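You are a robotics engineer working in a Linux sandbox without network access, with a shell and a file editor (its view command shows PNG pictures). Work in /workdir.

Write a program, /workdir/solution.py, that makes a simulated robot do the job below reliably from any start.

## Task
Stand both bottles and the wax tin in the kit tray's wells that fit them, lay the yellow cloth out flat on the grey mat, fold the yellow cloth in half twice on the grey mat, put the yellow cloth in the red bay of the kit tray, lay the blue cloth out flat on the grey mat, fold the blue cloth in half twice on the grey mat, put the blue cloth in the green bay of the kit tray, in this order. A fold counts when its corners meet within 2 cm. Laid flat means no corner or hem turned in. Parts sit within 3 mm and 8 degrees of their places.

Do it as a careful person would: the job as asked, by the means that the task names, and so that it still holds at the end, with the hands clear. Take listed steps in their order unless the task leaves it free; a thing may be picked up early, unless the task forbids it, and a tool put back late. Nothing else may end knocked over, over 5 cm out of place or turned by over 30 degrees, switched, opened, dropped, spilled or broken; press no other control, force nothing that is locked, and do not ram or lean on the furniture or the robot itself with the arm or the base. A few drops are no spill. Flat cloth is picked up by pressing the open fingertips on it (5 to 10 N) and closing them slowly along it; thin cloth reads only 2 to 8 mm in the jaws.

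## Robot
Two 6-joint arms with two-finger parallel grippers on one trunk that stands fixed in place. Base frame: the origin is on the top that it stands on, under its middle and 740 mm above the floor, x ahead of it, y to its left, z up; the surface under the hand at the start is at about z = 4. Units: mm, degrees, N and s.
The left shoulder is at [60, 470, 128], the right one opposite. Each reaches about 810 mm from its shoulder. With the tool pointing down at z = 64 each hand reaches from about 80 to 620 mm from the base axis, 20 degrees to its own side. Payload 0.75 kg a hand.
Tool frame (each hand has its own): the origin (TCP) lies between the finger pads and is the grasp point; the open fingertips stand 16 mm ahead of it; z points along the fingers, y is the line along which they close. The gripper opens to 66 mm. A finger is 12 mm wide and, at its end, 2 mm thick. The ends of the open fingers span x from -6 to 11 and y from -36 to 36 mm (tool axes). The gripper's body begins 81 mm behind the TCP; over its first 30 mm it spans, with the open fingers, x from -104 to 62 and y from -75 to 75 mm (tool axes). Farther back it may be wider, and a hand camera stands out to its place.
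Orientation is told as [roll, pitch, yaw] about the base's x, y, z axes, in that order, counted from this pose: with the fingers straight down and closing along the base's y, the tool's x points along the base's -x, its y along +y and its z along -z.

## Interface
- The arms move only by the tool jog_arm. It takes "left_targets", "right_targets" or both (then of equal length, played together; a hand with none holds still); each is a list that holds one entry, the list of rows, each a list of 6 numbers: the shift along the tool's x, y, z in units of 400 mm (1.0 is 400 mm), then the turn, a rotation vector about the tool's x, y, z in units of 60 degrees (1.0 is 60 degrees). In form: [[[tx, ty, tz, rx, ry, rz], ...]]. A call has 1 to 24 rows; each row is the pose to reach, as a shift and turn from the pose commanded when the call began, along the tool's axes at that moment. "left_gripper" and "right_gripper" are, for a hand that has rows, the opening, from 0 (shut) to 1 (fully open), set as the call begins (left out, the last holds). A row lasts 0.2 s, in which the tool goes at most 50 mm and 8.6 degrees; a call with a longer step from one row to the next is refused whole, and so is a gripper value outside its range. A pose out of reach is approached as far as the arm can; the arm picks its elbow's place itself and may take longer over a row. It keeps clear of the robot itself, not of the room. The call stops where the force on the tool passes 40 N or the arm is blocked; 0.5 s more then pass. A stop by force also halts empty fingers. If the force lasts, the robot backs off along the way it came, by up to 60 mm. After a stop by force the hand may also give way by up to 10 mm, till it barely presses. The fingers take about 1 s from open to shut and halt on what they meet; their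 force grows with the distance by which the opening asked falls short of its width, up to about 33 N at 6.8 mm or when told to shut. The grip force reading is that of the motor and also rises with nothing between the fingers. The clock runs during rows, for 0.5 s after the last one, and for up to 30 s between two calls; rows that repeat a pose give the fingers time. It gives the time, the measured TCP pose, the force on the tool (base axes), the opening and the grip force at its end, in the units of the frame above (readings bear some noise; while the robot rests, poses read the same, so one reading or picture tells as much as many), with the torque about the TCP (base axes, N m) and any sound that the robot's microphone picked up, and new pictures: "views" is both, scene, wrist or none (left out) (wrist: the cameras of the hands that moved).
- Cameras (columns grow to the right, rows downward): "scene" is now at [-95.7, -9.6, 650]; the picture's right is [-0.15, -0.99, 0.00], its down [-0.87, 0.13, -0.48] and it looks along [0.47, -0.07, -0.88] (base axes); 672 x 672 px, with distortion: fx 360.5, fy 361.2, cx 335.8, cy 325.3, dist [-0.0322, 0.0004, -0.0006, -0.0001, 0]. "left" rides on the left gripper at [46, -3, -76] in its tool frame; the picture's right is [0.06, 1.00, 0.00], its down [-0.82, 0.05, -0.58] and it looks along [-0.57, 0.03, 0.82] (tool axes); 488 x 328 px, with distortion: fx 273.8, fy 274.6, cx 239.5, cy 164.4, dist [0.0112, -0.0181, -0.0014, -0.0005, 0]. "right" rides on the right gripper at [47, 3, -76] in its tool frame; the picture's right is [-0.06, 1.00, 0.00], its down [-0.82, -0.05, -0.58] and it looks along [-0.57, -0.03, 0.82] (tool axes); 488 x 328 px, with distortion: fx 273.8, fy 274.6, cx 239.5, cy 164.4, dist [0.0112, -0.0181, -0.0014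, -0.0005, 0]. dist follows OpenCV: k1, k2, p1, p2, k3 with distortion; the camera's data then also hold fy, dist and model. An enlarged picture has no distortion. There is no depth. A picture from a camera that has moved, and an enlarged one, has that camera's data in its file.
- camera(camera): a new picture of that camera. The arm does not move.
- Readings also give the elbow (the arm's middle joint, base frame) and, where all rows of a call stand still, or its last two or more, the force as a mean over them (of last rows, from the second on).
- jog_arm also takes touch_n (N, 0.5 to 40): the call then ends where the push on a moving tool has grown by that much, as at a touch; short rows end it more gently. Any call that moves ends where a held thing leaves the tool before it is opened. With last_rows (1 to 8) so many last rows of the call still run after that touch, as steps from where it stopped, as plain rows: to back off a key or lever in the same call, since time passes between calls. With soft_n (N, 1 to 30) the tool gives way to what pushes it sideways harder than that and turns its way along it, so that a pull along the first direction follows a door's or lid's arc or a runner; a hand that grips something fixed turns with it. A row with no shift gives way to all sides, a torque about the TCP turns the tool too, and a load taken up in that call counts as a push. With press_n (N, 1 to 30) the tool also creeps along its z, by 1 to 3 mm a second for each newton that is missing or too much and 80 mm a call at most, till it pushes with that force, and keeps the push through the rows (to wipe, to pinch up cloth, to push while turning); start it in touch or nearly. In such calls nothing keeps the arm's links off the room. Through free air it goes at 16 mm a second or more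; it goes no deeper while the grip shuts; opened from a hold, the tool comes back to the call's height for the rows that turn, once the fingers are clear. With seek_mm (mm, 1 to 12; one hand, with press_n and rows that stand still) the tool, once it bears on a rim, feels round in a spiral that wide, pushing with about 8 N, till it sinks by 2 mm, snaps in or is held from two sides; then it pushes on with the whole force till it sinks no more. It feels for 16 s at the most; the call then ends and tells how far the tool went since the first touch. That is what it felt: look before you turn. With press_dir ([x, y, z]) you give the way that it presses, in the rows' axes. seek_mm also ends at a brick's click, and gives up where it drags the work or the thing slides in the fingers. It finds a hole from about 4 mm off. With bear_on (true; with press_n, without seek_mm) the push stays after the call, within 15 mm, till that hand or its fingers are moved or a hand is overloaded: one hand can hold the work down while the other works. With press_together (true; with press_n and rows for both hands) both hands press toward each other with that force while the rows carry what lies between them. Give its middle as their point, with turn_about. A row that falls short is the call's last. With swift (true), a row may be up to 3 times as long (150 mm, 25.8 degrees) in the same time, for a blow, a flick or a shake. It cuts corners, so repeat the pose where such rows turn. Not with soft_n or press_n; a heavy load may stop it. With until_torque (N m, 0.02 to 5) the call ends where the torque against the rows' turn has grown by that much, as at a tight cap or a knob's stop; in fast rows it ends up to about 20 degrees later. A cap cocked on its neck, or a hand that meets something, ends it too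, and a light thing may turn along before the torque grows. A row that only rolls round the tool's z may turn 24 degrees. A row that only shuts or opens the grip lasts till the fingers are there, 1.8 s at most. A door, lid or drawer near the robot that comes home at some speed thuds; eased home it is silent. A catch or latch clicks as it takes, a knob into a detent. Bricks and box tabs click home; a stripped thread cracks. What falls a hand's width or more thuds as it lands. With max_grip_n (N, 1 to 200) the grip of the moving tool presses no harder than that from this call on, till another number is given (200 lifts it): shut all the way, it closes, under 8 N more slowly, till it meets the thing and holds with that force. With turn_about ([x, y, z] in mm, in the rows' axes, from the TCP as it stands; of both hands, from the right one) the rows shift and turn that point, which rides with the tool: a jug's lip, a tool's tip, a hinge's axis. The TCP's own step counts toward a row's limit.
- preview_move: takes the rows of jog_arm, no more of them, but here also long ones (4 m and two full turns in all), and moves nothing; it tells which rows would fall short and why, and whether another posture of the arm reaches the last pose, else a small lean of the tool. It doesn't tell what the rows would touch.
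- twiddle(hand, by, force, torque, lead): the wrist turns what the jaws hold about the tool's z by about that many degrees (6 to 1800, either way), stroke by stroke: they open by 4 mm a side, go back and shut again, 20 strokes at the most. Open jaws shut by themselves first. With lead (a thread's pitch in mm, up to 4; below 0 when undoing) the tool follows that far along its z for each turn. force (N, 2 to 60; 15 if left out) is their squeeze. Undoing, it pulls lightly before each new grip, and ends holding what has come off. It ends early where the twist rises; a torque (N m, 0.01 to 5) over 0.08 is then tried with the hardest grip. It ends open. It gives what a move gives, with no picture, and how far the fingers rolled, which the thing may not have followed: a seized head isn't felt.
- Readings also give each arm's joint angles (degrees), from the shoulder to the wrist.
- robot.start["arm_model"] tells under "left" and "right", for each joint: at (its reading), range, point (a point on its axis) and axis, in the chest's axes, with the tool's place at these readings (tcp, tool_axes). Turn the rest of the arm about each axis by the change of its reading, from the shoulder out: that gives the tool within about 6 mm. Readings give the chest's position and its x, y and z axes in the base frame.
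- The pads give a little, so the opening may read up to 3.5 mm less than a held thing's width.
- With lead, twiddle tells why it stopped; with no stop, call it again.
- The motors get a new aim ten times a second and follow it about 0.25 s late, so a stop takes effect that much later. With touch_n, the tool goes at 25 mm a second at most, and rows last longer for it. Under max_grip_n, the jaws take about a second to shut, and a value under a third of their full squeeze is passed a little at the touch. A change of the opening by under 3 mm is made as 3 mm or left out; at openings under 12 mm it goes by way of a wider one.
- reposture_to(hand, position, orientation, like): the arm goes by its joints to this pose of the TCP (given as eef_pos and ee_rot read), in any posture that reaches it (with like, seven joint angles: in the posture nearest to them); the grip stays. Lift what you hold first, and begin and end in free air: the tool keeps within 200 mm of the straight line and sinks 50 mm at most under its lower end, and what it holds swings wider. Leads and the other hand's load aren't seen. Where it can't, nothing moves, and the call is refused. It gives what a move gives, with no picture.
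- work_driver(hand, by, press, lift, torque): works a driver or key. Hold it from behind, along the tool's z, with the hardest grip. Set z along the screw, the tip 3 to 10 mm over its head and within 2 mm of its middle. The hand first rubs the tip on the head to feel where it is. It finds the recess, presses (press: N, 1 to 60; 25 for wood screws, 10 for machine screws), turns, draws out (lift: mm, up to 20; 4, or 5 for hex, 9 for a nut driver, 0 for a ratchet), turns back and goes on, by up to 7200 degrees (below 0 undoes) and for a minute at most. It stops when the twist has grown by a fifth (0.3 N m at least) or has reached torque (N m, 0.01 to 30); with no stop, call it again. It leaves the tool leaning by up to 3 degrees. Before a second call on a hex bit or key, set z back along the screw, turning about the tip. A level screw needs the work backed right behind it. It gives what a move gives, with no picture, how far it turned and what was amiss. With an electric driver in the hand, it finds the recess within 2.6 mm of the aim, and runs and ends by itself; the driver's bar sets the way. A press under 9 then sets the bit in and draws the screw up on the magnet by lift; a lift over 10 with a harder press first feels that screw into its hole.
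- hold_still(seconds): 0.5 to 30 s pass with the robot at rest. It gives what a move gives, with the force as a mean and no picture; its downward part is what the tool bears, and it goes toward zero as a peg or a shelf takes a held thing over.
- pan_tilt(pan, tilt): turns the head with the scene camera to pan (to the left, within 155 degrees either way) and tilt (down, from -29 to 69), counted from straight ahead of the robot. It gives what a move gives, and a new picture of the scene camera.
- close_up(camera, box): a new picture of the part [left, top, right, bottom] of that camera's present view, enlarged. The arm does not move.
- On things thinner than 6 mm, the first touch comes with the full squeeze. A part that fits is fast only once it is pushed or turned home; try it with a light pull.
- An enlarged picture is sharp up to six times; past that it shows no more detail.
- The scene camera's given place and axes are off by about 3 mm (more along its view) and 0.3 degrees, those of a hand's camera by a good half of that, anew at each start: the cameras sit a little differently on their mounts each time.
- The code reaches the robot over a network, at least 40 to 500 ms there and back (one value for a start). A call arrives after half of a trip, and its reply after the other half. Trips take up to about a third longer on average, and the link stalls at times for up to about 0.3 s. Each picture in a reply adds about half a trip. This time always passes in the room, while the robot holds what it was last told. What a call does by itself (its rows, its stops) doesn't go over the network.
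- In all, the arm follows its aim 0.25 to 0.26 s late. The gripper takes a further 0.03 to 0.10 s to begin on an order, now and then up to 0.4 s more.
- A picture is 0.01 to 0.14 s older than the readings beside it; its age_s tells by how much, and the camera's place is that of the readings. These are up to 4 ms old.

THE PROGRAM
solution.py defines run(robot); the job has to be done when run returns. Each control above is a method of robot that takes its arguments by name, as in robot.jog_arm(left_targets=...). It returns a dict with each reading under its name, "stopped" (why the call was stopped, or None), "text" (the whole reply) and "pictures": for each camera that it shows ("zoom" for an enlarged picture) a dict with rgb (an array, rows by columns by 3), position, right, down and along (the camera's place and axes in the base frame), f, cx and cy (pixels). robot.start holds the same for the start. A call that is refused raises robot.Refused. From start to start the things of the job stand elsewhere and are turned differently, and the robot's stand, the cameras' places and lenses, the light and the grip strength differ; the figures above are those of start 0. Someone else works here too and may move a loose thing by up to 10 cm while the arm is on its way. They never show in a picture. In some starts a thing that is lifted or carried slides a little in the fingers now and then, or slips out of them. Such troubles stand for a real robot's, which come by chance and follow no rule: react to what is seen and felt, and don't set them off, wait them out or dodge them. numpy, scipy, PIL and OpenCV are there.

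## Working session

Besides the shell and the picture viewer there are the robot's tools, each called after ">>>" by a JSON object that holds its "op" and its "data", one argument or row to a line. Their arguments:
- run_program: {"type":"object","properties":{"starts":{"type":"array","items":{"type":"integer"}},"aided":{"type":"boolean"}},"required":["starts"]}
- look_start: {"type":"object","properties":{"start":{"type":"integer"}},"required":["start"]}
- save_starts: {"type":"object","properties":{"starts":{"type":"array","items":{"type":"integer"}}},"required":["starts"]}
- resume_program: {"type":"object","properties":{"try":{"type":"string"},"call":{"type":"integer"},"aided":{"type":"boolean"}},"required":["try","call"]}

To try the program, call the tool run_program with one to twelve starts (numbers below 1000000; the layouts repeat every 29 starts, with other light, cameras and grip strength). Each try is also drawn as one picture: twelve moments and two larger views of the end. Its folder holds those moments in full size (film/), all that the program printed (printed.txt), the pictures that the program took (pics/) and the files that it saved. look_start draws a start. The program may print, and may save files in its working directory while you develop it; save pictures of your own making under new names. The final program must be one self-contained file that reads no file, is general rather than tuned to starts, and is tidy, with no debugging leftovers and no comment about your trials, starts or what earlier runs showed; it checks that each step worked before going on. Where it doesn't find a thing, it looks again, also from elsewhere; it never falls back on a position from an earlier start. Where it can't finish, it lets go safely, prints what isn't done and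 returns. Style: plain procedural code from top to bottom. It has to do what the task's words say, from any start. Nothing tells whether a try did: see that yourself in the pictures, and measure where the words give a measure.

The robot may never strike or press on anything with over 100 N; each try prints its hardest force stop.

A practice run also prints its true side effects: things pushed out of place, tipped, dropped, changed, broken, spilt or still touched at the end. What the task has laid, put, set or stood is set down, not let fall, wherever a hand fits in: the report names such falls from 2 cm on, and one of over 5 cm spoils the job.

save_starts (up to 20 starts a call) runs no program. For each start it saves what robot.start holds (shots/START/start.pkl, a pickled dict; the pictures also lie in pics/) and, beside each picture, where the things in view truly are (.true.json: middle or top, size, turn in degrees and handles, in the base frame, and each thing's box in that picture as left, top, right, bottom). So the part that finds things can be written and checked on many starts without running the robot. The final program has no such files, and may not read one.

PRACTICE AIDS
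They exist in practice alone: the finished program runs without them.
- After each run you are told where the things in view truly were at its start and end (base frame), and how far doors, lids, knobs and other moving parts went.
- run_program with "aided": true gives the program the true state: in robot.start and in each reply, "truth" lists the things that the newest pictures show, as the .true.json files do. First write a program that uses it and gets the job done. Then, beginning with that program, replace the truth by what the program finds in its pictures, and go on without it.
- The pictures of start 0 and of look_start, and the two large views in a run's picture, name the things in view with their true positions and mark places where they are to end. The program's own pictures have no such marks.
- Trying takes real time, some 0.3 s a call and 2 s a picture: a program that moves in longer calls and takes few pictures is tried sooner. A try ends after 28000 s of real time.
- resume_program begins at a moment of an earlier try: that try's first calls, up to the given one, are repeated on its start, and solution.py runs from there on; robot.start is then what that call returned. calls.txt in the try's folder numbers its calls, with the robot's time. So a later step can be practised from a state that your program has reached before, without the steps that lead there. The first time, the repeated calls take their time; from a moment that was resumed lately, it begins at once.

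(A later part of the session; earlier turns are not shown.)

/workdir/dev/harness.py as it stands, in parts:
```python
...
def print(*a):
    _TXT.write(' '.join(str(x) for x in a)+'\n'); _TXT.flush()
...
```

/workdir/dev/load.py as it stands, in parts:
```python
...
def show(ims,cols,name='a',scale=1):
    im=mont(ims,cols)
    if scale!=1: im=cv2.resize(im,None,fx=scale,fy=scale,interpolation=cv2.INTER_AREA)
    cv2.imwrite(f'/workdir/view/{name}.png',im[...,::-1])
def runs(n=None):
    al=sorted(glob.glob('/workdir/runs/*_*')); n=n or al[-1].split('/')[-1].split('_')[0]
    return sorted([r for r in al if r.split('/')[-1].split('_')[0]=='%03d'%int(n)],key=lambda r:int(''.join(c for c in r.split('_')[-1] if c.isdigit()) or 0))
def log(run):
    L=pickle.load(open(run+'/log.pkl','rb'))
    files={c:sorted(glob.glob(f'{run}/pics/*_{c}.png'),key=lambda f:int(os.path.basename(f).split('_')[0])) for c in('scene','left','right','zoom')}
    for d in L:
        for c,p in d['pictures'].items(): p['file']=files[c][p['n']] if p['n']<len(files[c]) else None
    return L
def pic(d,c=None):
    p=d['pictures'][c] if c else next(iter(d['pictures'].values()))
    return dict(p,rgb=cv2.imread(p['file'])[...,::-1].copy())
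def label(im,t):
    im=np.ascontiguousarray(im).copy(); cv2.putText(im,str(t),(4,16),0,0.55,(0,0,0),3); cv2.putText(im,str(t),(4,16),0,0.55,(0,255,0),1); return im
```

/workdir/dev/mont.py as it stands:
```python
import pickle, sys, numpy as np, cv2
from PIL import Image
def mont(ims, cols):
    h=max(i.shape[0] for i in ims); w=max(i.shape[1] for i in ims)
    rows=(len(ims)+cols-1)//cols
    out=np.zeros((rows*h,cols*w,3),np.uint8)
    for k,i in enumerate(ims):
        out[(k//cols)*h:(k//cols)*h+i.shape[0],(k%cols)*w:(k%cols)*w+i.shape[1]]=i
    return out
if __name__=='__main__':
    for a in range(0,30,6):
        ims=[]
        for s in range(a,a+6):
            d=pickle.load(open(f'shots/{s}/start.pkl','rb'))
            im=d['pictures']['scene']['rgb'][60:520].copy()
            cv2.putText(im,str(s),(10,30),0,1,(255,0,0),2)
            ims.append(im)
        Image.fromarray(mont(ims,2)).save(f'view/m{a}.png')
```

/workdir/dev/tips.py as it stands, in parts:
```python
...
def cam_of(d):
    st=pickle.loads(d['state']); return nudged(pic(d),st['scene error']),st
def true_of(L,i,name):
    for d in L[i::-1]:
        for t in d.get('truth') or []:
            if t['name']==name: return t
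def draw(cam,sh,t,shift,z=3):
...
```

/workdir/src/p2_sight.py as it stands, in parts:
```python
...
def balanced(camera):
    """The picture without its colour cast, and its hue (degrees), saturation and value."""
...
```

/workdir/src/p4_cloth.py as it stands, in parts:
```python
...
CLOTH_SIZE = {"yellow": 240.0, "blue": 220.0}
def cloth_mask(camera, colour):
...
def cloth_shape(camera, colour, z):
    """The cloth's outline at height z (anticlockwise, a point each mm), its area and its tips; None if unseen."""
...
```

>>> {"op": "run_program", "data": {
  "starts": [0,1,2,3,4,5],
  "aided": true
}}

```text
start 0: the program ran to its end; ended at 141 s after 67 calls; force stops 0; side effects: none; picture: runs/011_start0/film.png
truly, at the start (base frame, mm): white polish bottle middle [347.0, -538.0, 55.0], turned 105.0 degrees; lemon oil bottle middle [552.0, -510.0, 43.0], turned 119.0 degrees; wax tin middle [234.0, -532.0, 17.0], turned -158.0 degrees; yellow cloth middle [217.0, 231.0, 16.0], its own corners [[189.0, 257.0, 2.0], [171.0, 189.0, 36.0], [260.0, 122.0, 7.0], [281.0, 345.0, 5.0]], 40% lying open; grey mat top [345.0, -10.0, 4.0], turned -90.0 degrees; red bay of the kit tray top [267.0, -297.0, 5.0], turned -90.0 degrees; blue cloth middle [496.0, 291.0, 15.0], its own corners [[422.0, 325.0, 1.0], [485.0, 272.0, 1.0], [597.0, 255.0, 1.0], [527.0, 289.0, 33.0]], 23% lying open; green bay of the kit tray top [444.0, -297.0, 5.0], turned -90.0 degrees; kit tray middle [355.0, -330.0, 12.0], turned -90.0 degrees
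truly, at the end (base frame, mm): white polish bottle middle [347.0, -538.0, 55.0], turned 105.0 degrees; lemon oil bottle middle [405.0, -140.0, 47.0], turned 144.0 degrees; wax tin middle [234.0, -532.0, 17.0], turned -158.0 degrees; yellow cloth middle [277.0, 95.0, 9.0], its own corners [[244.0, 45.0, 5.0], [186.0, -45.0, 5.0], [410.0, 9.0, 5.0], [349.0, 249.0, 6.0]], 72% lying open; grey mat top [345.0, -10.0, 4.0], turned -90.0 degrees; red bay of the kit tray top [267.0, -297.0, 5.0], turned -90.0 degrees; blue cloth middle [496.0, 291.0, 15.0], its own corners [[422.0, 325.0, 1.0], [485.0, 272.0, 1.0], [597.0, 255.0, 1.0], [527.0, 289.0, 33.0]], 23% lying open; green bay of the kit tray top [444.0, -297.0, 5.0], turned -90.0 degrees; kit tray middle [355.0, -330.0, 12.0], turned -90.0 degrees
 "solution.py", line 942, in run
    spread('yellow',4)
    ~~~~~~^^^^^^^^^^^^
  File "solution.py", line 918, in spread
    shape = see_cloth(colour)
  File "solution.py", line 672, in see_cloth
    raise GiveUp(f"the {colour} cloth was not found")
<run_path>.GiveUp: the yellow cloth was not found

start 1: the program ran to its end; ended at 197 s after 104 calls; force stops 0; side effects: none; picture: runs/011_start1/film.png
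truly, at the start (base frame, mm): white polish bottle middle [180.0, -535.0, 55.0], turned 179.0 degrees; lemon oil bottle middle [386.0, -569.0, 43.0], turned -100.0 degrees; wax tin middle [266.0, -517.0, 17.0], turned 173.0 degrees; yellow cloth middle [287.0, 342.0, 17.0], its own corners [[278.0, 355.0, 1.0], [223.0, 269.0, 18.0], [318.0, 224.0, 1.0], [360.0, 449.0, 5.0]], 41% lying open; grey mat top [395.0, -10.0, 4.0], turned -90.0 degrees; red bay of the kit tray top [317.0, -297.0, 5.0], turned -90.0 degrees; blue cloth middle [554.0, 245.0, 14.0], its own corners [[470.0, 299.0, 1.0], [526.0, 255.0, 1.0], [649.0, 195.0, 1.0], [645.0, 319.0, 1.0]], 30% lying open; green bay of the kit tray top [494.0, -297.0, 5.0], turned -90.0 degrees; kit tray middle [405.0, -330.0, 12.0], turned -90.0 degrees
truly, at the end (base frame, mm): white polish bottle middle [180.0, -535.0, 55.0], turned 179.0 degrees; lemon oil bottle middle [386.0, -569.0, 43.0], turned -100.0 degrees; wax tin middle [266.0, -517.0, 17.0], turned 173.0 degrees; yellow cloth middle [415.0, -5.0, 6.0], its own corners [[527.0, -135.0, 19.0], [527.0, 101.0, 5.0], [289.0, 123.0, 5.0], [297.0, -116.0, 11.0]], 95% lying open; grey mat top [395.0, -10.0, 4.0], turned -90.0 degrees; red bay of the kit tray top [316.0, -297.0, 5.0], turned -90.0 degrees; blue cloth middle [554.0, 246.0, 14.0], its own corners [[470.0, 299.0, 1.0], [525.0, 255.0, 1.0], [649.0, 195.0, 1.0], [645.0, 319.0, 1.0]], 30% lying open; green bay of the kit tray top [493.0, -297.0, 5.0], turned -90.0 degrees; kit tray middle [405.0, -331.0, 12.0], turned -90.0 degrees

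start 2: the program ran to its end; ended at 212 s after 97 calls; force stops 0; side effects: none; picture: runs/011_start2/film.png
truly, at the start (base frame, mm): white polish bottle middle [421.0, -581.0, 55.0], turned -85.0 degrees; lemon oil bottle middle [308.0, -534.0, 43.0], turned -30.0 degrees; wax tin middle [533.0, -538.0, 17.0], turned -53.0 degrees; yellow cloth middle [279.0, 255.0, 16.0], its own corners [[252.0, 277.0, 1.0], [199.0, 187.0, 2.0], [284.0, 133.0, 27.0], [386.0, 299.0, 4.0]], 40% lying open; grey mat top [395.0, -10.0, 4.0], turned -90.0 degrees; red bay of the kit tray top [316.0, -297.0, 5.0], turned -90.0 degrees; blue cloth middle [582.0, 227.0, 14.0], its own corners [[503.0, 284.0, 1.0], [554.0, 233.0, 1.0], [691.0, 173.0, 1.0], [640.0, 319.0, 1.0]], 32% lying open; green bay of the kit tray top [493.0, -297.0, 5.0], turned -90.0 degrees; kit tray middle [405.0, -330.0, 12.0], turned -90.0 degrees
truly, at the end (base frame, mm): white polish bottle middle [421.0, -581.0, 55.0], turned -85.0 degrees; lemon oil bottle middle [308.0, -534.0, 43.0], turned -30.0 degrees; wax tin middle [533.0, -538.0, 17.0], turned -53.0 degrees; yellow cloth middle [365.0, -14.0, 5.0], its own corners [[483.0, -141.0, 11.0], [489.0, 103.0, 5.0], [261.0, 114.0, 5.0], [243.0, -133.0, 12.0]], 96% lying open; grey mat top [395.0, -10.0, 4.0], turned -90.0 degrees; red bay of the kit tray top [312.0, -308.0, 5.0], turned -91.0 degrees; blue cloth middle [582.0, 231.0, 13.0], its own corners [[502.0, 293.0, 1.0], [552.0, 240.0, 1.0], [691.0, 173.0, 1.0], [644.0, 321.0, 1.0]], 33% lying open; green bay of the kit tray top [489.0, -311.0, 5.0], turned -91.0 degrees; kit tray middle [400.0, -343.0, 12.0], turned -91.0 degrees

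start 3: the program ran to its end; ended at 183 s after 92 calls; force stops 0; side effects: none; picture: runs/011_start3/film.png
truly, at the start (base frame, mm): white polish bottle middle [267.0, -634.0, 55.0], turned 23.0 degrees; lemon oil bottle middle [460.0, -589.0, 43.0], turned 18.0 degrees; wax tin middle [583.0, -597.0, 17.0], turned -161.0 degrees; yellow cloth middle [246.0, 256.0, 15.0], its own corners [[248.0, 259.0, 1.0], [169.0, 234.0, 30.0], [237.0, 137.0, 1.0], [350.0, 284.0, 2.0]], 39% lying open; grey mat top [395.0, -60.0, 4.0], turned -90.0 degrees; red bay of the kit tray top [316.0, -347.0, 5.0], turned -90.0 degrees; blue cloth middle [548.0, 212.0, 15.0], its own corners [[459.0, 218.0, 1.0], [532.0, 197.0, 1.0], [639.0, 176.0, 1.0], [615.0, 298.0, 1.0]], 29% lying open; green bay of the kit tray top [493.0, -347.0, 5.0], turned -90.0 degrees; kit tray middle [405.0, -380.0, 12.0], turned -90.0 degrees
truly, at the end (base frame, mm): white polish bottle middle [267.0, -634.0, 55.0], turned 23.0 degrees; lemon oil bottle middle [460.0, -589.0, 43.0], turned 18.0 degrees; wax tin middle [583.0, -597.0, 17.0], turned -161.0 degrees; yellow cloth middle [385.0, -41.0, 6.0], its own corners [[509.0, -159.0, 5.0], [499.0, 83.0, 5.0], [259.0, 63.0, 5.0], [270.0, -167.0, 16.0]], 97% lying open; grey mat top [395.0, -60.0, 4.0], turned -90.0 degrees; red bay of the kit tray top [316.0, -347.0, 5.0], turned -90.0 degrees; blue cloth middle [548.0, 212.0, 15.0], its own corners [[459.0, 218.0, 1.0], [532.0, 197.0, 1.0], [639.0, 176.0, 1.0], [615.0, 298.0, 1.0]], 29% lying open; green bay of the kit tray top [493.0, -347.0, 5.0], turned -90.0 degrees; kit tray middle [405.0, -380.0, 12.0], turned -90.0 degrees

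start 4: the program ran to its end; ended at 154 s after 85 calls; force stops 0; side effects: none; picture: runs/011_start4/film.png
truly, at the start (base frame, mm): white polish bottle middle [380.0, -519.0, 55.0], turned 83.0 degrees; lemon oil bottle middle [202.0, -551.0, 43.0], turned 93.0 degrees; wax tin middle [645.0, -528.0, 17.0], turned -30.0 degrees; yellow cloth middle [286.0, 326.0, 14.0], its own corners [[270.0, 340.0, 1.0], [186.0, 272.0, 2.0], [279.0, 204.0, 1.0], [377.0, 380.0, 1.0]], 43% lying open; grey mat top [395.0, -10.0, 4.0], turned -90.0 degrees; red bay of the kit tray top [316.0, -297.0, 5.0], turned -90.0 degrees; blue cloth middle [549.0, 260.0, 17.0], its own corners [[480.0, 307.0, 1.0], [532.0, 247.0, 1.0], [611.0, 166.0, 1.0], [550.0, 234.0, 42.0]], 25% lying open; green bay of the kit tray top [493.0, -297.0, 5.0], turned -90.0 degrees; kit tray middle [405.0, -330.0, 12.0], turned -90.0 degrees
truly, at the end (base frame, mm): white polish bottle middle [380.0, -519.0, 55.0], turned 83.0 degrees; lemon oil bottle middle [202.0, -551.0, 43.0], turned 93.0 degrees; wax tin middle [645.0, -528.0, 17.0], turned -30.0 degrees; yellow cloth middle [291.0, 98.0, 11.0], its own corners [[245.0, 61.0, 5.0], [342.0, 252.0, 1.0], [208.0, 159.0, 2.0], [298.0, -56.0, 13.0]], 56% lying open; grey mat top [395.0, -10.0, 4.0], turned -90.0 degrees; red bay of the kit tray top [316.0, -297.0, 5.0], turned -90.0 degrees; blue cloth middle [549.0, 260.0, 17.0], its own corners [[480.0, 307.0, 1.0], [532.0, 247.0, 1.0], [611.0, 166.0, 1.0], [550.0, 234.0, 42.0]], 25% lying open; green bay of the kit tray top [493.0, -297.0, 5.0], turned -90.0 degrees; kit tray middle [405.0, -330.0, 12.0], turned -90.0 degrees

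start 5: the program ran to its end; ended at 197 s after 100 calls; force stops 0; side effects: none; picture: runs/011_start5/film.png
truly, at the start (base frame, mm): white polish bottle middle [129.0, -585.0, 55.0], turned -157.0 degrees; lemon oil bottle middle [321.0, -529.0, 43.0], turned -172.0 degrees; wax tin middle [471.0, -537.0, 17.0], turned 169.0 degrees; yellow cloth middle [137.0, 248.0, 16.0], its own corners [[136.0, 261.0, 1.0], [64.0, 190.0, 21.0], [114.0, 141.0, 6.0], [254.0, 308.0, 2.0]], 40% lying open; grey mat top [295.0, -10.0, 4.0], turned -90.0 degrees; red bay of the kit tray top [216.0, -297.0, 5.0], turned -90.0 degrees; blue cloth middle [465.0, 251.0, 14.0], its own corners [[390.0, 305.0, 1.0], [450.0, 246.0, 1.0], [547.0, 201.0, 1.0], [549.0, 335.0, 1.0]], 31% lying open; green bay of the kit tray top [393.0, -297.0, 5.0], turned -90.0 degrees
truly, at the end (base frame, mm): white polish bottle middle [129.0, -585.0, 55.0], turned -157.0 degrees; lemon oil bottle middle [321.0, -529.0, 43.0], turned -172.0 degrees; wax tin middle [471.0, -537.0, 17.0], turned 169.0 degrees; yellow cloth middle [301.0, -10.0, 5.0], its own corners [[426.0, 113.0, 12.0], [180.0, 109.0, 5.0], [175.0, -131.0, 18.0], [418.0, -130.0, 5.0]], 99% lying open; grey mat top [295.0, -10.0, 4.0], turned -90.0 degrees; red bay of the kit tray top [216.0, -297.0, 5.0], turned -90.0 degrees; blue cloth middle [465.0, 251.0, 14.0], its own corners [[390.0, 305.0, 1.0], [450.0, 246.0, 1.0], [547.0, 201.0, 1.0], [549.0, 335.0, 1.0]], 31% lying open; green bay of the kit tray top [393.0, -297.0, 5.0], turned -90.0 degrees; kit tray middle [305.0, -330.0, 12.0], turned -90.0 degrees
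```

```bash
cd /workdir; for s in 0 1 2 3 4 5; do echo "== $s"; grep -E "CASE|SHAPE|SPAN|STOP|TRUTH" runs/011_start$s/log.txt | cut -c1-250; done; cat > dev/sh.py <<'E'
from tips import *
# sh.py run colour cols scale [starts]: the see_cloth zooms with tips
n,col,cols,scale=sys.argv[1],sys.argv[2],int(sys.argv[3]),float(sys.argv[4]); starts=sys.argv[5:]
ims=[]
for r in runs(n):
    if starts and r.split('start')[-1] not in starts: continue
    L=log(r); row=[]
    for i,d in enumerate(L):
        if 'zoom' in d['pictures'] and 'see_cloth' in d['stack']:
            cam,st=cam_of(d); shift=np.r_[st['mat'][:2]-true_of(L,i,'grey mat')['top'][:2],0]
            c=col if col!='any' else max(('yellow','blue'),key=lambda c:cloth_mask(cam,c).sum())
            sh=cloth_shape(cam,c,5.5); im=draw(cam,sh,true_of(L,i,c+' cloth'),shift,5.5)
            row.append(label(cv2.resize(im,None,fx=scale,fy=scale,interpolation=cv2.INTER_AREA),f'{r.split("start")[-1]} #{i} {sh and sh["area"]/CLOTH_SIZE[c]**2 or 0:.2f}'))
    if row: ims+=row+[row[0]*0]*(-len(row)%cols)
show(ims,cols)
E
python3 dev/sh.py 11 yellow 5 0.42
```

```text
== 0
   CASE 0 {'depth': 26, 'outside': 8, 'release': 0}
   TRUTH yellow cloth [[189.0, 257.0, 2.0], [171.0, 189.0, 36.0], [260.0, 122.0, 7.0], [281.0, 345.0, 5.0]] 0.4 56.0
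   SHAPE 0.43 [([282.0, 343.0], np.float64(0.34)), ([155.0, 171.0], np.float64(0.31)), ([203.0, 159.0], np.float64(0.2)), ([254.0, 127.0], np.float64(0.35))] ([[282.0, 343.0], [254.0, 127.0]], np.float64(0.067))
   TRUTH yellow cloth [[244.0, 45.0, 5.0], [186.0, -45.0, 5.0], [410.0, 9.0, 5.0], [349.0, 249.0, 6.0]] 0.72 27.0
   SHAPE 0.0 [] None
== 1
   CASE 1 {'depth': 26, 'outside': 8, 'release': 1}
   TRUTH yellow cloth [[278.0, 355.0, 1.0], [223.0, 269.0, 18.0], [318.0, 224.0, 1.0], [360.0, 449.0, 5.0]] 0.41 57.0
   SHAPE 0.44 [([360.0, 456.0], np.float64(0.37)), ([230.0, 281.0], np.float64(0.16)), ([317.0, 229.0], np.float64(0.83))] None
   TRUTH yellow cloth [[209.0, -88.0, 13.0], [310.0, 59.0, 5.0], [349.0, 233.0, 6.0], [234.0, 24.0, 20.0]] 0.38 27.0
   SHAPE 0.42 [([348.0, 239.0], np.float64(0.58)), ([214.0, -85.0], np.float64(0.38)), ([250.0, -78.0], np.float64(0.25))] ([[348.0, 239.0], [250.0, -78.0]], np.float64(0.03))
   SPAN 322.2945643335791 way 1.0
   TRUTH yellow cloth [[484.0, -187.0, 18.0], [392.0, -30.0, 5.0], [520.0, 156.0, 6.0], [364.0, -12.0, 9.0]] 0.5 18.0
   SHAPE 0.57 [([527.0, 162.0], np.float64(0.41)), ([512.0, 152.0], np.float64(0.41)), ([367.0, -6.0], np.float64(0.79)), ([493.0, -184.0], np.float64(0.27))] ([[527.0, 162.0], [367.0, -6.0]], np.float64(0.318))
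   SPAN 213.5596259038115 way -1.0
   TRUTH yellow cloth [[489.0, -147.0, 18.0], [503.0, 94.0, 5.0], [254.0, 119.0, 5.0], [261.0, -118.0, 9.0]] 0.93 18.0
   SHAPE 1.06 [([503.0, 100.0], np.float64(0.79)), ([257.0, 125.0], np.float64(0.28)), ([502.0, -142.0], np.float64(0.76))] ([[503.0, 100.0], [502.0, -142.0]], np.float64(0.599))
   SPAN 220.67856428706938 way 1.0
   TRUTH yellow cloth [[527.0, -135.0, 19.0], [527.0, 101.0, 5.0], [289.0, 123.0, 5.0], [297.0, -116.0, 11.0]] 0.95 19.0
== 2
   CASE 2 {'depth': 26, 'outside': 8, 'release': 2}
   TRUTH yellow cloth [[252.0, 277.0, 1.0], [199.0, 187.0, 2.0], [284.0, 133.0, 27.0], [386.0, 299.0, 4.0]] 0.4 52.0
   SHAPE 0.44 [([390.0, 304.0], np.float64(0.62)), ([242.0, 332.0], np.float64(0.25)), ([201.0, 192.0], np.float64(0.66)), ([301.0, 143.0], np.float64(0.37))] ([[390.0, 304.0], [201.0, 192.0]], np.float64(0.308))
   TRUTH yellow cloth [[252.0, 277.0, 1.0], [193.0, 192.0, 2.0], [284.0, 130.0, 23.0], [393.0, 310.0, 7.0]] 0.45 50.0
   SHAPE 0.49 [([252.0, 334.0], np.float64(0.26)), ([196.0, 197.0], np.float64(0.67)), ([298.0, 140.0], np.float64(0.49))] ([[196.0, 197.0], [298.0, 140.0]], np.float64(0.141))
   TRUTH yellow cloth [[285.0, 32.0, 5.0], [341.0, 241.0, 1.0], [267.0, 124.0, 5.0], [254.0, -74.0, 12.0]] 0.61 33.0
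   SHAPE 0.72 [([357.0, 245.0], np.float64(0.47)), ([336.0, 250.0], np.float64(0.47)), ([259.0, -70.0], np.float64(0.35))] ([[357.0, 245.0], [259.0, -70.0]], np.float64(0.017))
   SPAN 314.1636199436014 way 1.0
   TRUTH yellow cloth [[392.0, -16.0, 5.0], [529.0, 143.0, 5.0], [348.0, -9.0, 5.0], [517.0, -177.0, 20.0]] 0.55 21.0
   SHAPE 0.66 [([550.0, 149.0], np.float64(0.34)), ([351.0, -4.0], np.float64(0.94)), ([552.0, -161.0], np.float64(0.31))] ([[351.0, -4.0], [552.0, -161.0]], np.float64(0.231))
   SPAN 222.87698138356654 way -1.0
   TRUTH yellow cloth [[483.0, -141.0, 11.0], [489.0, 103.0, 5.0], [261.0, 114.0, 5.0], [243.0, -133.0, 12.0]] 0.96 17.0
== 3
   CASE 3 {'depth': 18, 'outside': 8, 'release': 0}
   TRUTH yellow cloth [[248.0, 259.0, 1.0], [169.0, 234.0, 30.0], [237.0, 137.0, 1.0], [350.0, 284.0, 2.0]] 0.39 52.0
   SHAPE 0.43 [([340.0, 315.0], np.float64(0.19)), ([164.0, 224.0], np.float64(0.26)), ([234.0, 137.0], np.float64(0.92))] ([[164.0, 224.0], [234.0, 137.0]], np.float64(0.153))
   SPAN 114.5767901232026 way -1.0
#46 spread>stretch_and_lay>let_go>move  t=94.5 w=5 |l n4 [ 270.4    0.    33.5 -102.4    5.5  -11.1] F[7.2, -13.9, -2.0] g1.7/20.3 |r n4 [ 262.9 -119.6   25.1  -86.2    5.9    9.8] F[4.1, 7.4, 0.8] g1.7/20.2 STOP stopped in row 4 (left hand): the arm
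   TRUTH yellow cloth [[497.0, 43.0, 5.0], [250.0, 5.0, 13.0], [263.0, -126.0, 5.0], [494.0, -151.0, 14.0]] 0.66 46.0
   SHAPE 0.75 [([518.0, 3.0], np.float64(0.21)), ([251.0, 5.0], np.float64(0.84)), ([255.0, -104.0], np.float64(0.64)), ([263.0, -129.0], np.float64(0.64)), ([499.0, -152.0], np.float64(0.89))] ([[263.0, -129.0], [499.0, -152.0]], np.float64(0.569))
   SPAN 220.0170604198644 way -1.0
   TRUTH yellow cloth [[516.0, -163.0, 6.0], [505.0, 88.0, 6.0], [262.0, 63.0, 5.0], [266.0, -168.0, 11.0]] 0.97 19.0
   SHAPE 1.1 [([504.0, 87.0], np.float64(0.61)), ([260.0, 64.0], np.float64(0.45)), ([266.0, -169.0], np.float64(0.62)), ([514.0, -162.0], np.float64(0.93))] ([[266.0, -169.0], [514.0, -162.0]], np.float64(0.579))
   TRUTH yellow cloth [[502.0, -166.0, 5.0], [501.0, 82.0, 6.0], [258.0, 62.0, 5.0], [264.0, -170.0, 16.0]] 0.97 19.0
   SHAPE 1.09 [([500.0, 82.0], np.float64(0.65)), ([499.0, -164.0], np.float64(0.36))] ([[500.0, 82.0], [499.0, -164.0]], np.float64(0.232))
   TRUTH yellow cloth [[509.0, -159.0, 5.0], [499.0, 83.0, 5.0], [259.0, 63.0, 5.0], [270.0, -167.0, 16.0]] 0.97 19.0
== 4
   CASE 4 {'depth': 18, 'outside': 8, 'release': 1}
   TRUTH yellow cloth [[270.0, 340.0, 1.0], [186.0, 272.0, 2.0], [279.0, 204.0, 1.0], [377.0, 380.0, 1.0]] 0.43 49.0
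   SHAPE 0.5 [([372.0, 400.0], np.float64(0.29)), ([187.0, 269.0], np.float64(0.65)), ([280.0, 200.0], np.float64(0.72))] None
   TRUTH yellow cloth [[269.0, 339.0, 1.0], [179.0, 273.0, 2.0], [280.0, 211.0, 1.0], [382.0, 377.0, 1.0]] 0.45 49.0
   SHAPE 0.52 [([378.0, 398.0], np.float64(0.25)), ([181.0, 270.0], np.float64(0.65)), ([292.0, 201.0], np.float64(0.26))] ([[378.0, 398.0], [292.0, 201.0]], np.float64(0.033))
   TRUTH yellow cloth [[267.0, 339.0, 1.0], [173.0, 271.0, 1.0], [281.0, 211.0, 1.0], [382.0, 377.0, 1.0]] 0.46 49.0
   SHAPE 0.53 [([380.0, 398.0], np.float64(0.28)), ([175.0, 267.0], np.float64(0.65)), ([292.0, 201.0], np.float64(0.26))] ([[380.0, 398.0], [292.0, 201.0]], np.float64(0.035))
   TRUTH yellow cloth [[244.0, 62.0, 5.0], [344.0, 244.0, 1.0], [202.0, 152.0, 2.0], [296.0, -61.0, 13.0]] 0.55 37.0
   SHAPE 0.65 [([360.0, 240.0], np.float64(0.46)), ([340.0, 246.0], np.float64(0.46)), ([174.0, 132.0], np.float64(0.9)), ([285.0, -66.0], np.float64(0.24)), ([307.0, -67.0], np.float64(0.22))] ([[340.0, 246.0], [174.0, 132.0]], np.float64(0.413))
   TRUTH yellow cloth [[245.0, 61.0, 5.0], [342.0, 252.0, 1.0], [208.0, 159.0, 2.0], [298.0, -56.0, 13.0]] 0.56 36.0
== 5
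   CASE 5 {'depth': 18, 'outside': 8, 'release': 2}
   TRUTH yellow cloth [[136.0, 261.0, 1.0], [64.0, 190.0, 21.0], [114.0, 141.0, 6.0], [254.0, 308.0, 2.0]] 0.4 50.0
   SHAPE 0.44 [([261.0, 310.0], np.float64(0.89)), ([112.0, 327.0], np.float64(0.2)), ([70.0, 259.0], np.float64(0.18)), ([76.0, 198.0], np.float64(0.19)), ([122.0, 144.0], np.float64(0.82))] ([[261.0, 310.0], [122.0, 144.0]], np.float64(0.5))
   SPAN 200.93152120018257 way 1.0
   TRUTH yellow cloth [[177.0, 115.0, 5.0], [186.0, -140.0, 5.0], [421.0, -136.0, 24.0], [429.0, 108.0, 14.0]] 0.97 24.0
   SHAPE 1.11 [([442.0, 110.0], np.float64(0.84)), ([185.0, 116.0], np.float64(0.89)), ([193.0, -138.0], np.float64(0.75)), ([441.0, -137.0], np.float64(0.57))] ([[185.0, 116.0], [442.0, 110.0]], np.float64(0.742))
   SPAN 235.77766528993953 way 1.0
   TRUTH yellow cloth [[433.0, 113.0, 14.0], [182.0, 119.0, 5.0], [178.0, -127.0, 19.0], [428.0, -133.0, 11.0]] 0.97 19.0
   SHAPE 1.1 [([445.0, 115.0], np.float64(0.62)), ([189.0, 120.0], np.float64(0.7)), ([192.0, -129.0], np.float64(0.2)), ([437.0, -133.0], np.float64(0.61))] ([[189.0, 120.0], [445.0, 115.0]], np.float64(0.435))
   TRUTH yellow cloth [[423.0, 123.0, 10.0], [179.0, 125.0, 5.0], [164.0, -112.0, 18.0], [416.0, -125.0, 10.0]] 0.98 18.0
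   SHAPE 1.12 [([433.0, 124.0], np.float64(0.72)), ([195.0, 135.0], np.float64(0.25)), ([425.0, -124.0], np.float64(0.69))] ([[433.0, 124.0], [425.0, -124.0]], np.float64(0.5))
   SPAN 230.89392071352657 way 1.0
   TRUTH yellow cloth [[426.0, 113.0, 12.0], [180.0, 109.0, 5.0], [175.0, -131.0, 18.0], [418.0, -130.0, 5.0]] 0.99 18.0
```

View /workdir/view/a.png

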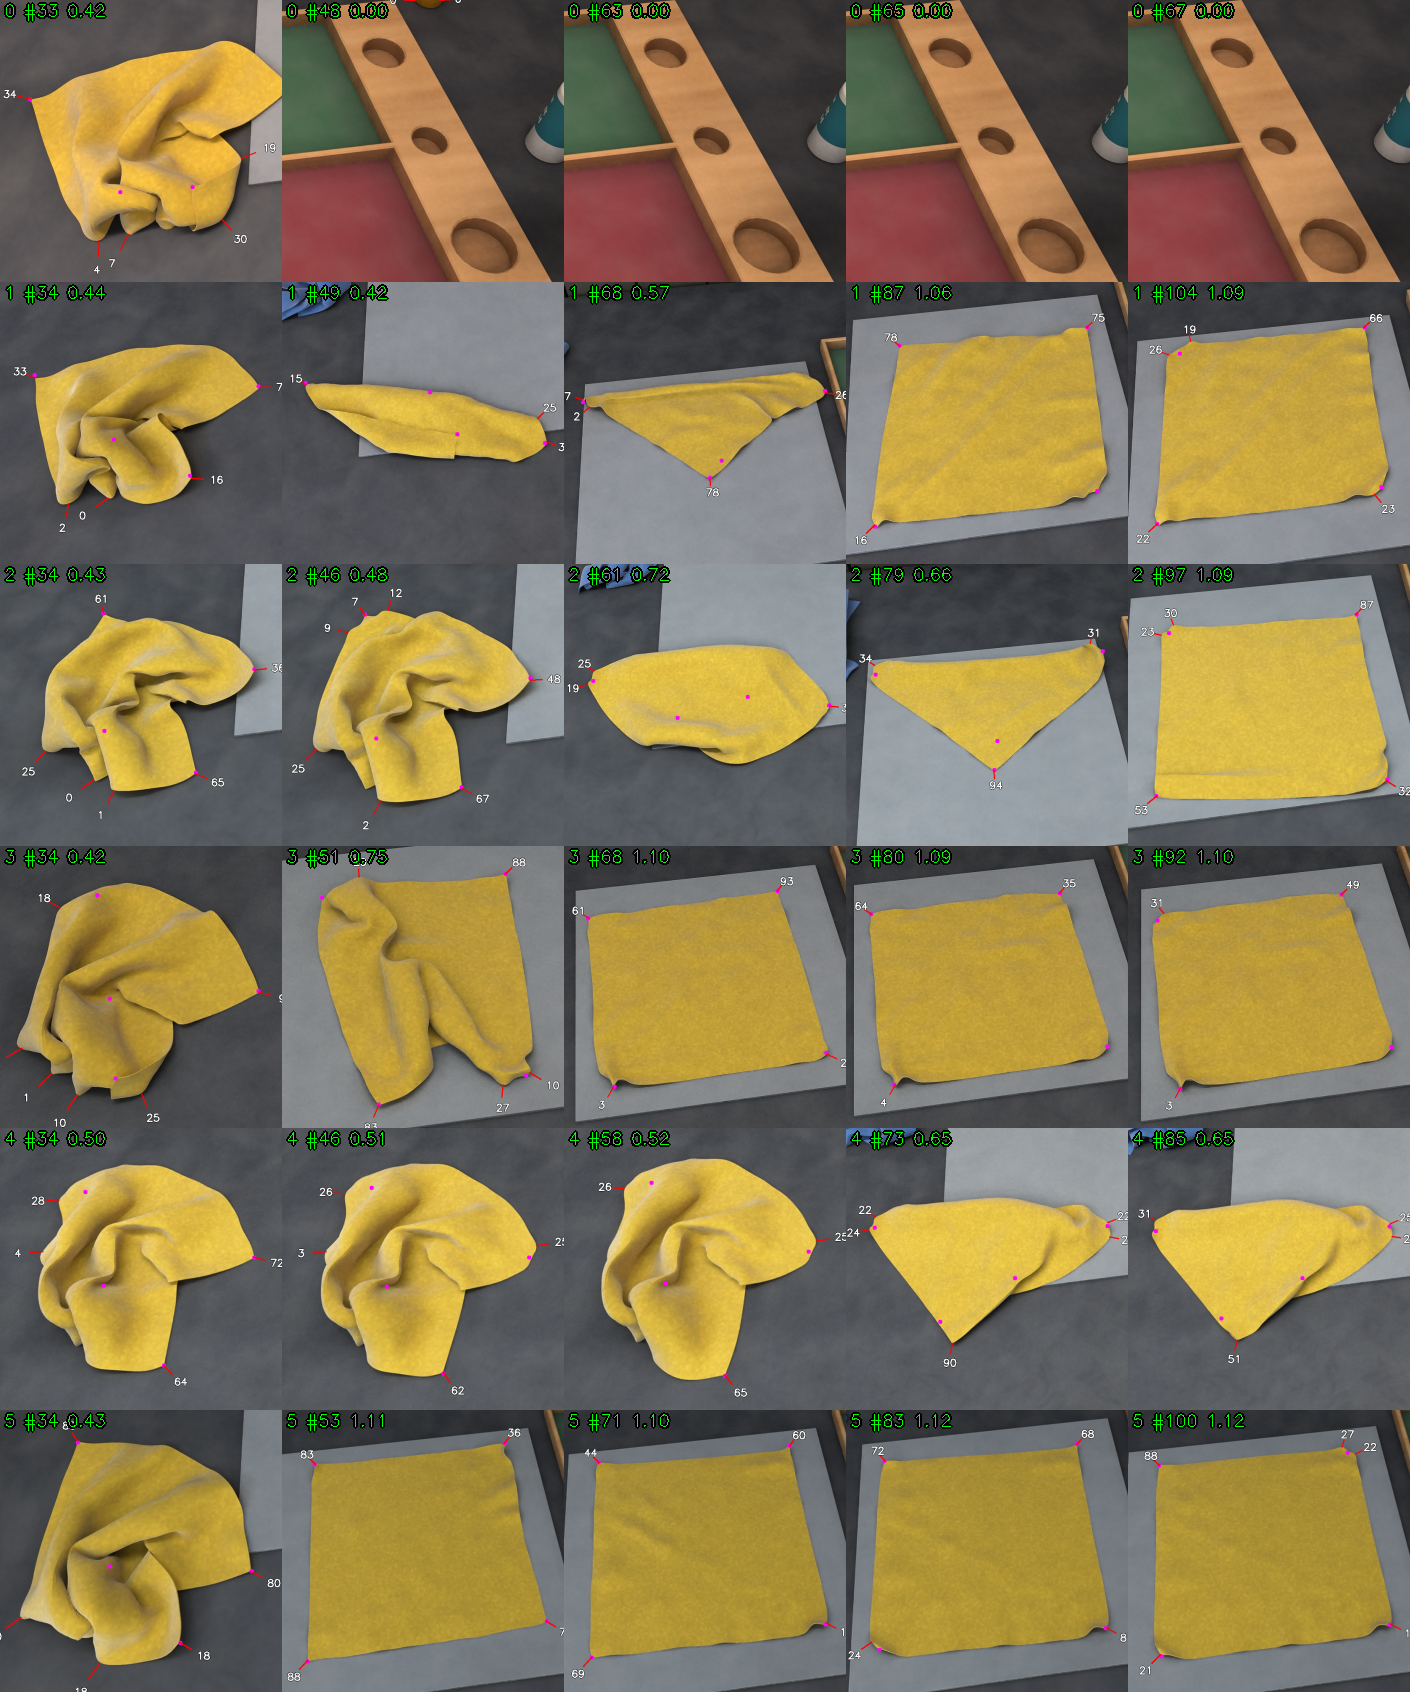

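```bash
cd /workdir; sed -n '/#53 /,/#83 /p' runs/011_start5/log.txt | cut -c1-260; cat > dev/w.py <<'E'
import sys; sys.path.insert(0,'/workdir/dev')
from load import *
# w.py run start from to cols : crops of wrist pictures round the fingertips
n,s,a,b,cols=sys.argv[1],sys.argv[2],int(sys.argv[3]),int(sys.argv[4]),int(sys.argv[5])
r=[r for r in runs(n) if r.split('start')[-1]==s][0]; L=log(r); ims=[]
for c in('left','right'):
    row=[label(cv2.resize(pic(d,c)['rgb'][50:210,140:340],None,fx=1.5,fy=1.5,interpolation=cv2.INTER_CUBIC),f'{c[0]} #{i} {d["stack"][-3] if len(d["stack"])>2 else ""}') for i,d in enumerate(L) if a<=i<=b and c in d['pictures']]
    if row: ims+=row+[row[0]*0]*(-len(row)%cols)
show(ims,cols)
E
python3 dev/w.py 11 5 54 82 5
```

```text
#53 spread>see_cloth>scene_zoom close_up t=None w=1 zoom:4
   TRUTH yellow cloth [[177.0, 115.0, 5.0], [186.0, -140.0, 5.0], [421.0, -136.0, 24.0], [429.0, 108.0, 14.0]] 0.97 24.0
   SHAPE 1.11 [([442.0, 110.0], np.float64(0.84)), ([185.0, 116.0], np.float64(0.89)), ([193.0, -138.0], np.float64(0.75)), ([441.0, -137.0], np.float64(0.57))] ([[185.0, 116.0], [442.0, 110.0]], np.float64(0.742))
#54 spread>stretch_and_lay>pinch>travel  t=109.1 w=5 |l n18 [187.3 114.7  96.3  45.    0.5  -0.5] F[-2.6, 9.8, 0.2] g25.7/0.2 |r n18 [422.8  94.   63.6  76.1   6.1  26.3] F[-12.8, -16.9, -1.0] g26.4/0.0
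#55 spread>stretch_and_lay>pinch>move  t=110.3 w=2 |l n3 [190.5 108.3  39.8  44.9   0.5  -0.9] F[0.6, -1.2, 4.4] g25.7/0.1 |r n3 [439.6 100.2  40.4  76.1   8.2  31.4] F[3.9, 4.9, 2.7] g26.4/0.1
#56 stretch_and_lay>pinch>touch_down>move  t=111.6 w=3 |l n3 [190.1 110.5  21.6  45.    0.2  -0.7] F[0.0, -0.3, 16.3] g24.9/0.1 |r n3 [437.6  99.7  24.   76.    8.   31.9] F[3.4, 4.1, 7.1] g26.4/0.1
#57 pinch>touch_down>press>stay  t=112.8 w=6 right:12 left:12 |l n3 [189.8 110.9  21.5  45.    0.2  -0.5] F[0.0, -3.3, 5.4] g25.7/0.0 |r n3 [438.  100.6  23.7  75.9   8.1  32.1] F[-13.1, -16.5, 7.0] g26.5/0.3
#58 stretch_and_lay>pinch>press>stay  t=114.9 w=16 right:13 left:13 |l n2 [192.6 111.4  21.3  45.3   0.3  -0.7] F[1.9, -3.1, 8.7] g1.3/33.0 |r n2 [432.  106.4  23.7  76.4   7.6  32.3] F[-12.5, -15.9, 9.3] g1.5/32.5
#59 spread>stretch_and_lay>pinch>move  t=116.6 w=6 right:14 left:14 |l n4 [190.7 117.4  47.8  44.8  -0.4   1.5] F[1.4, 0.7, -6.5] g1.3/33.2 |r n4 [429.1 103.3  37.7  76.1   6.4  30.3] F[-8.0, -9.5, -3.8] g1.5/33.0
#60 spread>stretch_and_lay>through>move  t=121.4 w=11 |l n20 [297.9 109.8 279.7 -44.1  -0.8   1.1] F[-7.7, 10.9, -9.7] g1.2/32.9 |r n20 [ 307.9 -127.3  272.7  -12.7   -0.6   -1.4] F[9.3, 12.9, 7.5] g1.3/33.0
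#61 spread>stretch_and_lay>pull_taut>stay  t=124.8 w=6 |l n14 [298.1 114.8 273.9 -44.7  -1.3   1.5] F[8.8, -17.0, 7.6] g1.2/32.9
   SPAN 235.77766528993953 way 1.0
#62 spread>stretch_and_lay>through>move  t=127.5 w=6 |l n10 [137.8 111.3 287.9 -43.5   0.6   0.2] F[2.1, -12.2, 4.6] g1.2/32.8 |r n10 [ 141.5 -123.8  274.8  -12.9    0.    -1.3] F[2.5, 10.6, 4.9] g1.3/33.2
#63 spread>stretch_and_lay>scene_zoom close_up t=None w=2 zoom:5
#64 spread>stretch_and_lay>through>move  t=132.8 w=12 |l n22 [425.2 111.   46.7 -43.9   0.3  -0.8] F[-9.3, 8.8, 0.0] g1.2/33.3 |r n22 [ 424.2 -128.7   29.7  -12.8   -0.4   -0.7] F[-9.6, -7.6, -0.1] g1.3/33.1
#65 spread>stretch_and_lay>move  t=133.7 w=2 |l n1 [426.5 110.3  43.2 -43.7   0.4  -0.9] F[-5.3, 4.2, 1.4] g1.2/33.4 |r n1 [ 425.1 -128.6   26.3  -12.9   -0.5   -0.7] F[-4.2, -2.1, 2.8] g1.3/33.2
#66 spread>stretch_and_lay>set_down>move  t=134.7 w=3 right:15 left:15 |l n2 [430.3 111.1  31.9 -43.4   0.8  -1. ] F[0.9, -0.2, 5.1] g1.2/33.3 |r n2 [ 428.4 -126.6   21.8  -12.7    0.1   -0.1] F[0.2, 1.2, 13.4] g1.4/32.9
#67 spread>stretch_and_lay>set_down>move  t=136.2 w=4 right:16 left:16 |l n4 [445.  126.1  29.8 -43.2   1.   -0.9] F[0.8, -1.6, 3.8] g36.2/0.1 |r n4 [ 434.7 -134.3   21.1  -11.4   -0.     0.3] F[0.9, 5.8, 15.3] g35.9/0.0
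#68 stretch_and_lay>set_down>rise>move  t=137.8 w=2 |l n4 [441.6 130.8  91.4 -43.7  -0.8   0.7] F[3.2, -3.6, -4.6] g36.2/0.1 |r n4 [ 439.2 -148.4   77.8  -13.5   -1.6   -1.7] F[0.7, -0.6, -5.7] g36.4/0.1
#69 spread>see_cloth>park>travel  t=141.1 w=3 |l n13 [244.  444.9 273.6  -9.3   1.1  -1.1] F[5.9, -0.3, 4.8] g36.2/0.1 |r n13 [ 242.8 -438.2  266.4    9.     0.    -0.1] F[4.7, 0.9, 3.1] g36.4/0.1
#70 spread>see_cloth>scene_picture camera t=None w=2 scene:4
#71 spread>see_cloth>scene_zoom close_up t=None w=1 zoom:6
   TRUTH yellow cloth [[433.0, 113.0, 14.0], [182.0, 119.0, 5.0], [178.0, -127.0, 19.0], [428.0, -133.0, 11.0]] 0.97 19.0
   SHAPE 1.1 [([445.0, 115.0], np.float64(0.62)), ([189.0, 120.0], np.float64(0.7)), ([192.0, -129.0], np.float64(0.2)), ([437.0, -133.0], np.float64(0.61))] ([[189.0, 120.0], [445.0, 115.0]], np.float64(0.435))
#72 spread>stretch_and_lay>pinch>travel  t=146.1 w=3 |l n18 [195.  123.9  95.2  45.3   0.4  -0. ] F[-3.5, 7.8, 0.2] g26.2/0.0 |r n18 [442.7  98.   78.   75.9   7.2  29.2] F[-12.7, -16.2, -0.2] g26.4/0.0
#73 spread>stretch_and_lay>pinch>move  t=147.3 w=1 |l n3 [195.9 109.9  39.1  45.1   0.8  -0.9] F[0.8, -1.2, 4.2] g26.2/0.0 |r n3 [443.9 106.7  40.5  75.9   8.2  31.8] F[2.5, 2.4, 4.5] g26.4/0.1
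#74 stretch_and_lay>pinch>touch_down>move  t=148.5 w=2 |l n3 [192.9 115.1  21.6  44.9   0.1  -0.5] F[0.5, 0.4, 14.0] g25.7/0.1 |r n3 [442.1 105.3  23.7  75.8   8.2  32.2] F[5.6, 8.2, 10.0] g26.5/0.9
#75 pinch>touch_down>press>stay  t=149.8 w=3 right:17 left:17 |l n3 [192.7 115.5  21.7  44.9   0.   -0.5] F[0.8, -2.4, 6.5] g26.3/0.8 |r n3 [442.1 105.2  23.7  75.7   8.3  32.2] F[5.5, 6.8, 9.4] g26.5/0.1
#76 stretch_and_lay>pinch>press>stay  t=152.1 w=7 right:18 left:18 |l n2 [194.8 115.5  21.6  45.1   0.2  -0.6] F[3.1, -2.8, 6.7] g1.6/33.4 |r n2 [434.9 111.1  23.7  76.5   7.6  32.6] F[-8.1, -11.1, 9.2] g0.0/23.1
#77 spread>stretch_and_lay>pinch>move  t=153.7 w=5 right:19 left:19 |l n4 [190.  122.8  49.   44.8  -0.7   1.7] F[0.4, -0.3, -6.8] g1.6/32.9 |r n4 [434.4 106.4  37.3  76.1   6.8  30.3] F[-7.4, -9.6, -3.5] g0.0/23.1
#78 spread>stretch_and_lay>let_go>move  t=155.0 w=4 |l n2 [191.9 117.4  26.3  45.   -0.3   0.5] F[1.1, -2.0, 4.5] g1.6/32.7 |r n2 [437.8 109.   22.6  76.3  16.5  24.7] F[5.7, 8.7, 12.7] g0.0/22.9
#79 spread>stretch_and_lay>let_go>stay  t=157.0 w=4 |l n3 [190.8 118.   25.5  44.7  -0.4   0.7] F[-1.0, 2.5, 1.9] g29.6/0.1 |r n3 [447.5 104.4  25.5  75.4  17.4  24.7] F[3.3, 1.9, 0.0] g29.8/0.0
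#80 stretch_and_lay>let_go>rise>move  t=158.5 w=2 |l n4 [189.8 120.5  93.8  44.6  -1.    2.1] F[-0.6, -0.5, -6.2] g29.6/0.1 |r n4 [437.6 108.6  89.8  76.2  15.9  23.8] F[-8.4, -13.9, -0.7] g30.0/0.0
#81 spread>see_cloth>park>travel  t=163.2 w=4 |l n19 [241.5 438.8 269.2  -9.7  -0.6   0.2] F[3.4, -1.5, 2.7] g29.6/0.2 |r n19 [ 241.9 -438.3  268.7    9.4    0.1   -0.6] F[6.1, 1.1, 4.2] g30.0/0.1
#82 spread>see_cloth>scene_picture camera t=None w=1 scene:5
#83 spread>see_cloth>scene_zoom close_up t=None w=1 zoom:7
```

View /workdir/view/a.png

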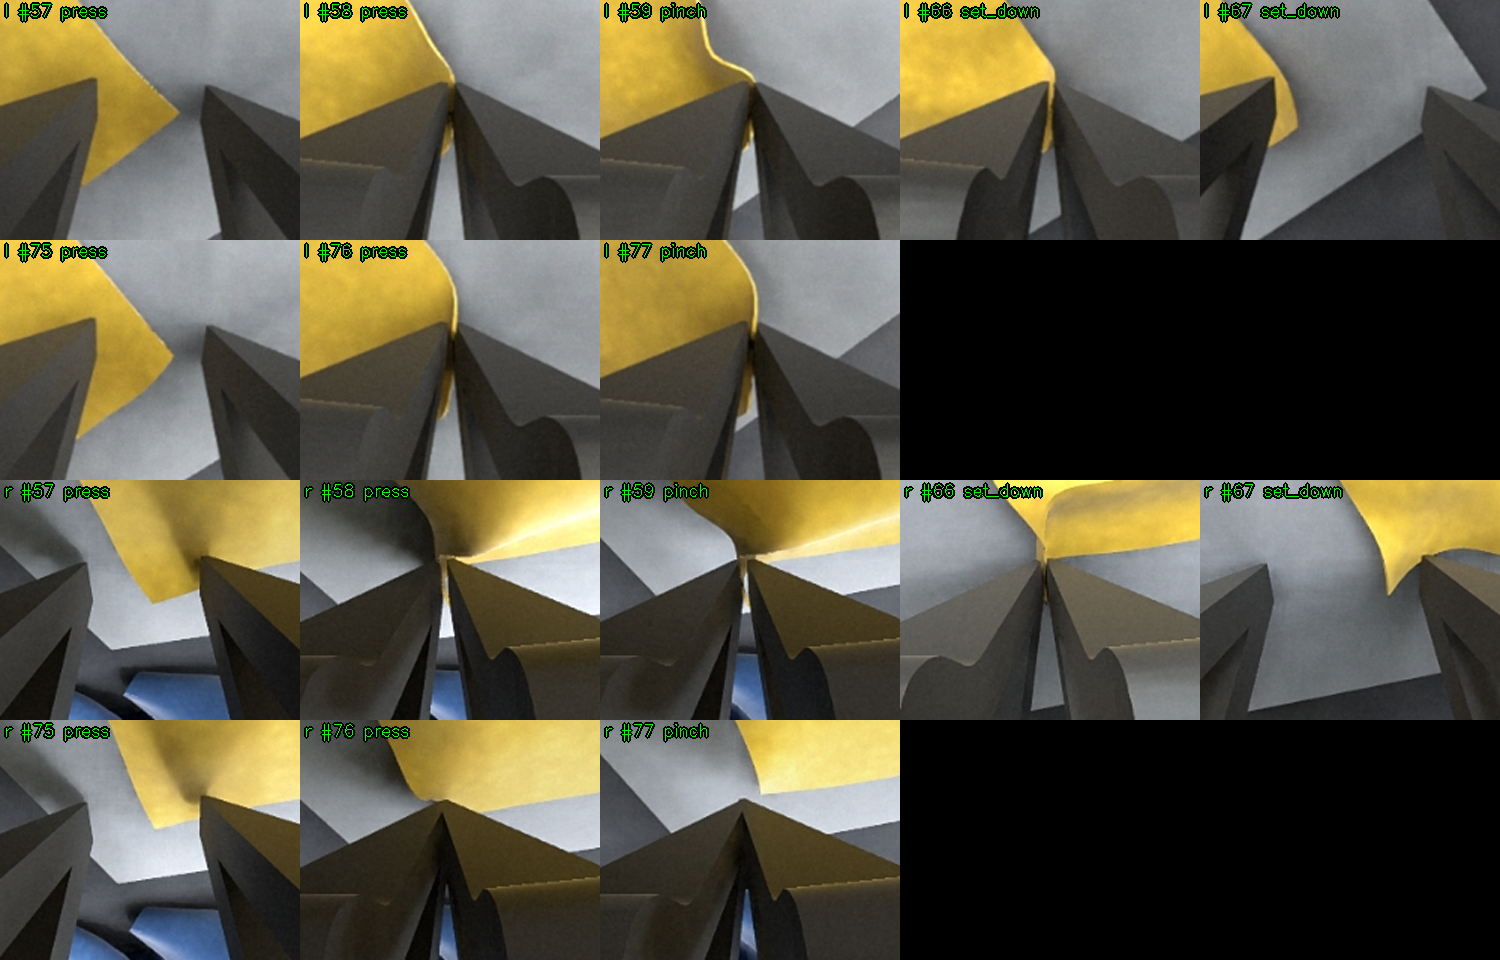

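```bash
cd /workdir; cat > dev/t9.py <<'E'
from tips import *
import json
rows=[]
for s in range(40):
    st=pickle.load(open(f'shots/{s}/start.pkl','rb')); cam=st['pictures']['scene']
    T=json.load(open(glob.glob(f'shots/{s}/**/*scene*.true.json',recursive=True)[0])); T={t['name']:t for t in (T if isinstance(T,list) else T['things'])}
    im,h,sa,v=balanced(cam); out=[s]
    for name in('yellow cloth','blue cloth','kit tray'):
        if name not in T: out+=[np.nan]*6; continue
        l,t,r,b=T[name]['box']; H,S=h[t:b,l:r],sa[t:b,l:r]
        m=((H>190)&(H<250)&(S>.2)) if name[0]=='b' else (H>15)&(H<70)&(S>.3)
        m=cv2.erode(m.astype(np.uint8),np.ones((3,3)))>0
        out+=list(np.percentile(H[m],[3,50,97]))+list(np.percentile(S[m],[3,50,97])) if m.sum()>20 else [np.nan]*6
    rows.append(out)
R=np.array(rows); print(np.nanmin(R,0)); print(np.nanmedian(R,0)); print(np.nanmax(R,0))
L=log(runs(11)[0]); i=[i for i,d in enumerate(L) if 'scene' in d['pictures'] and 'see_cloth' in d['stack']]
ims=[]
for k in i[:2]:
    cam=pic(L[k]); im,h,sa,v=balanced(cam); ims+=[cam['rgb'],im.clip(0,255).astype(np.uint8),np.dstack([((h>36)&(h<66)&(sa>.3))*255]*3).astype(np.uint8)]
show(ims,3,scale=.6)
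E
python3 dev/t9.py
```

```text
[  0.    38.64  43.39  46.52   0.32   0.46   0.67 216.47 218.82 222.01   0.22   0.43   0.54  24.66  28.29  30.51   0.31   0.38   0.49]
[ 19.5   40.87  46.52  51.79   0.39   0.57   0.7  218.11 220.16 223.48   0.29   0.47   0.58  25.56  29.35  33.28   0.35   0.41   0.56]
[ 39.    42.2   51.86  61.77   0.44   0.64   0.74 219.26 222.09 226.73   0.33   0.5    0.63  26.24  32.25  45.85   0.38   0.47   0.69]
```

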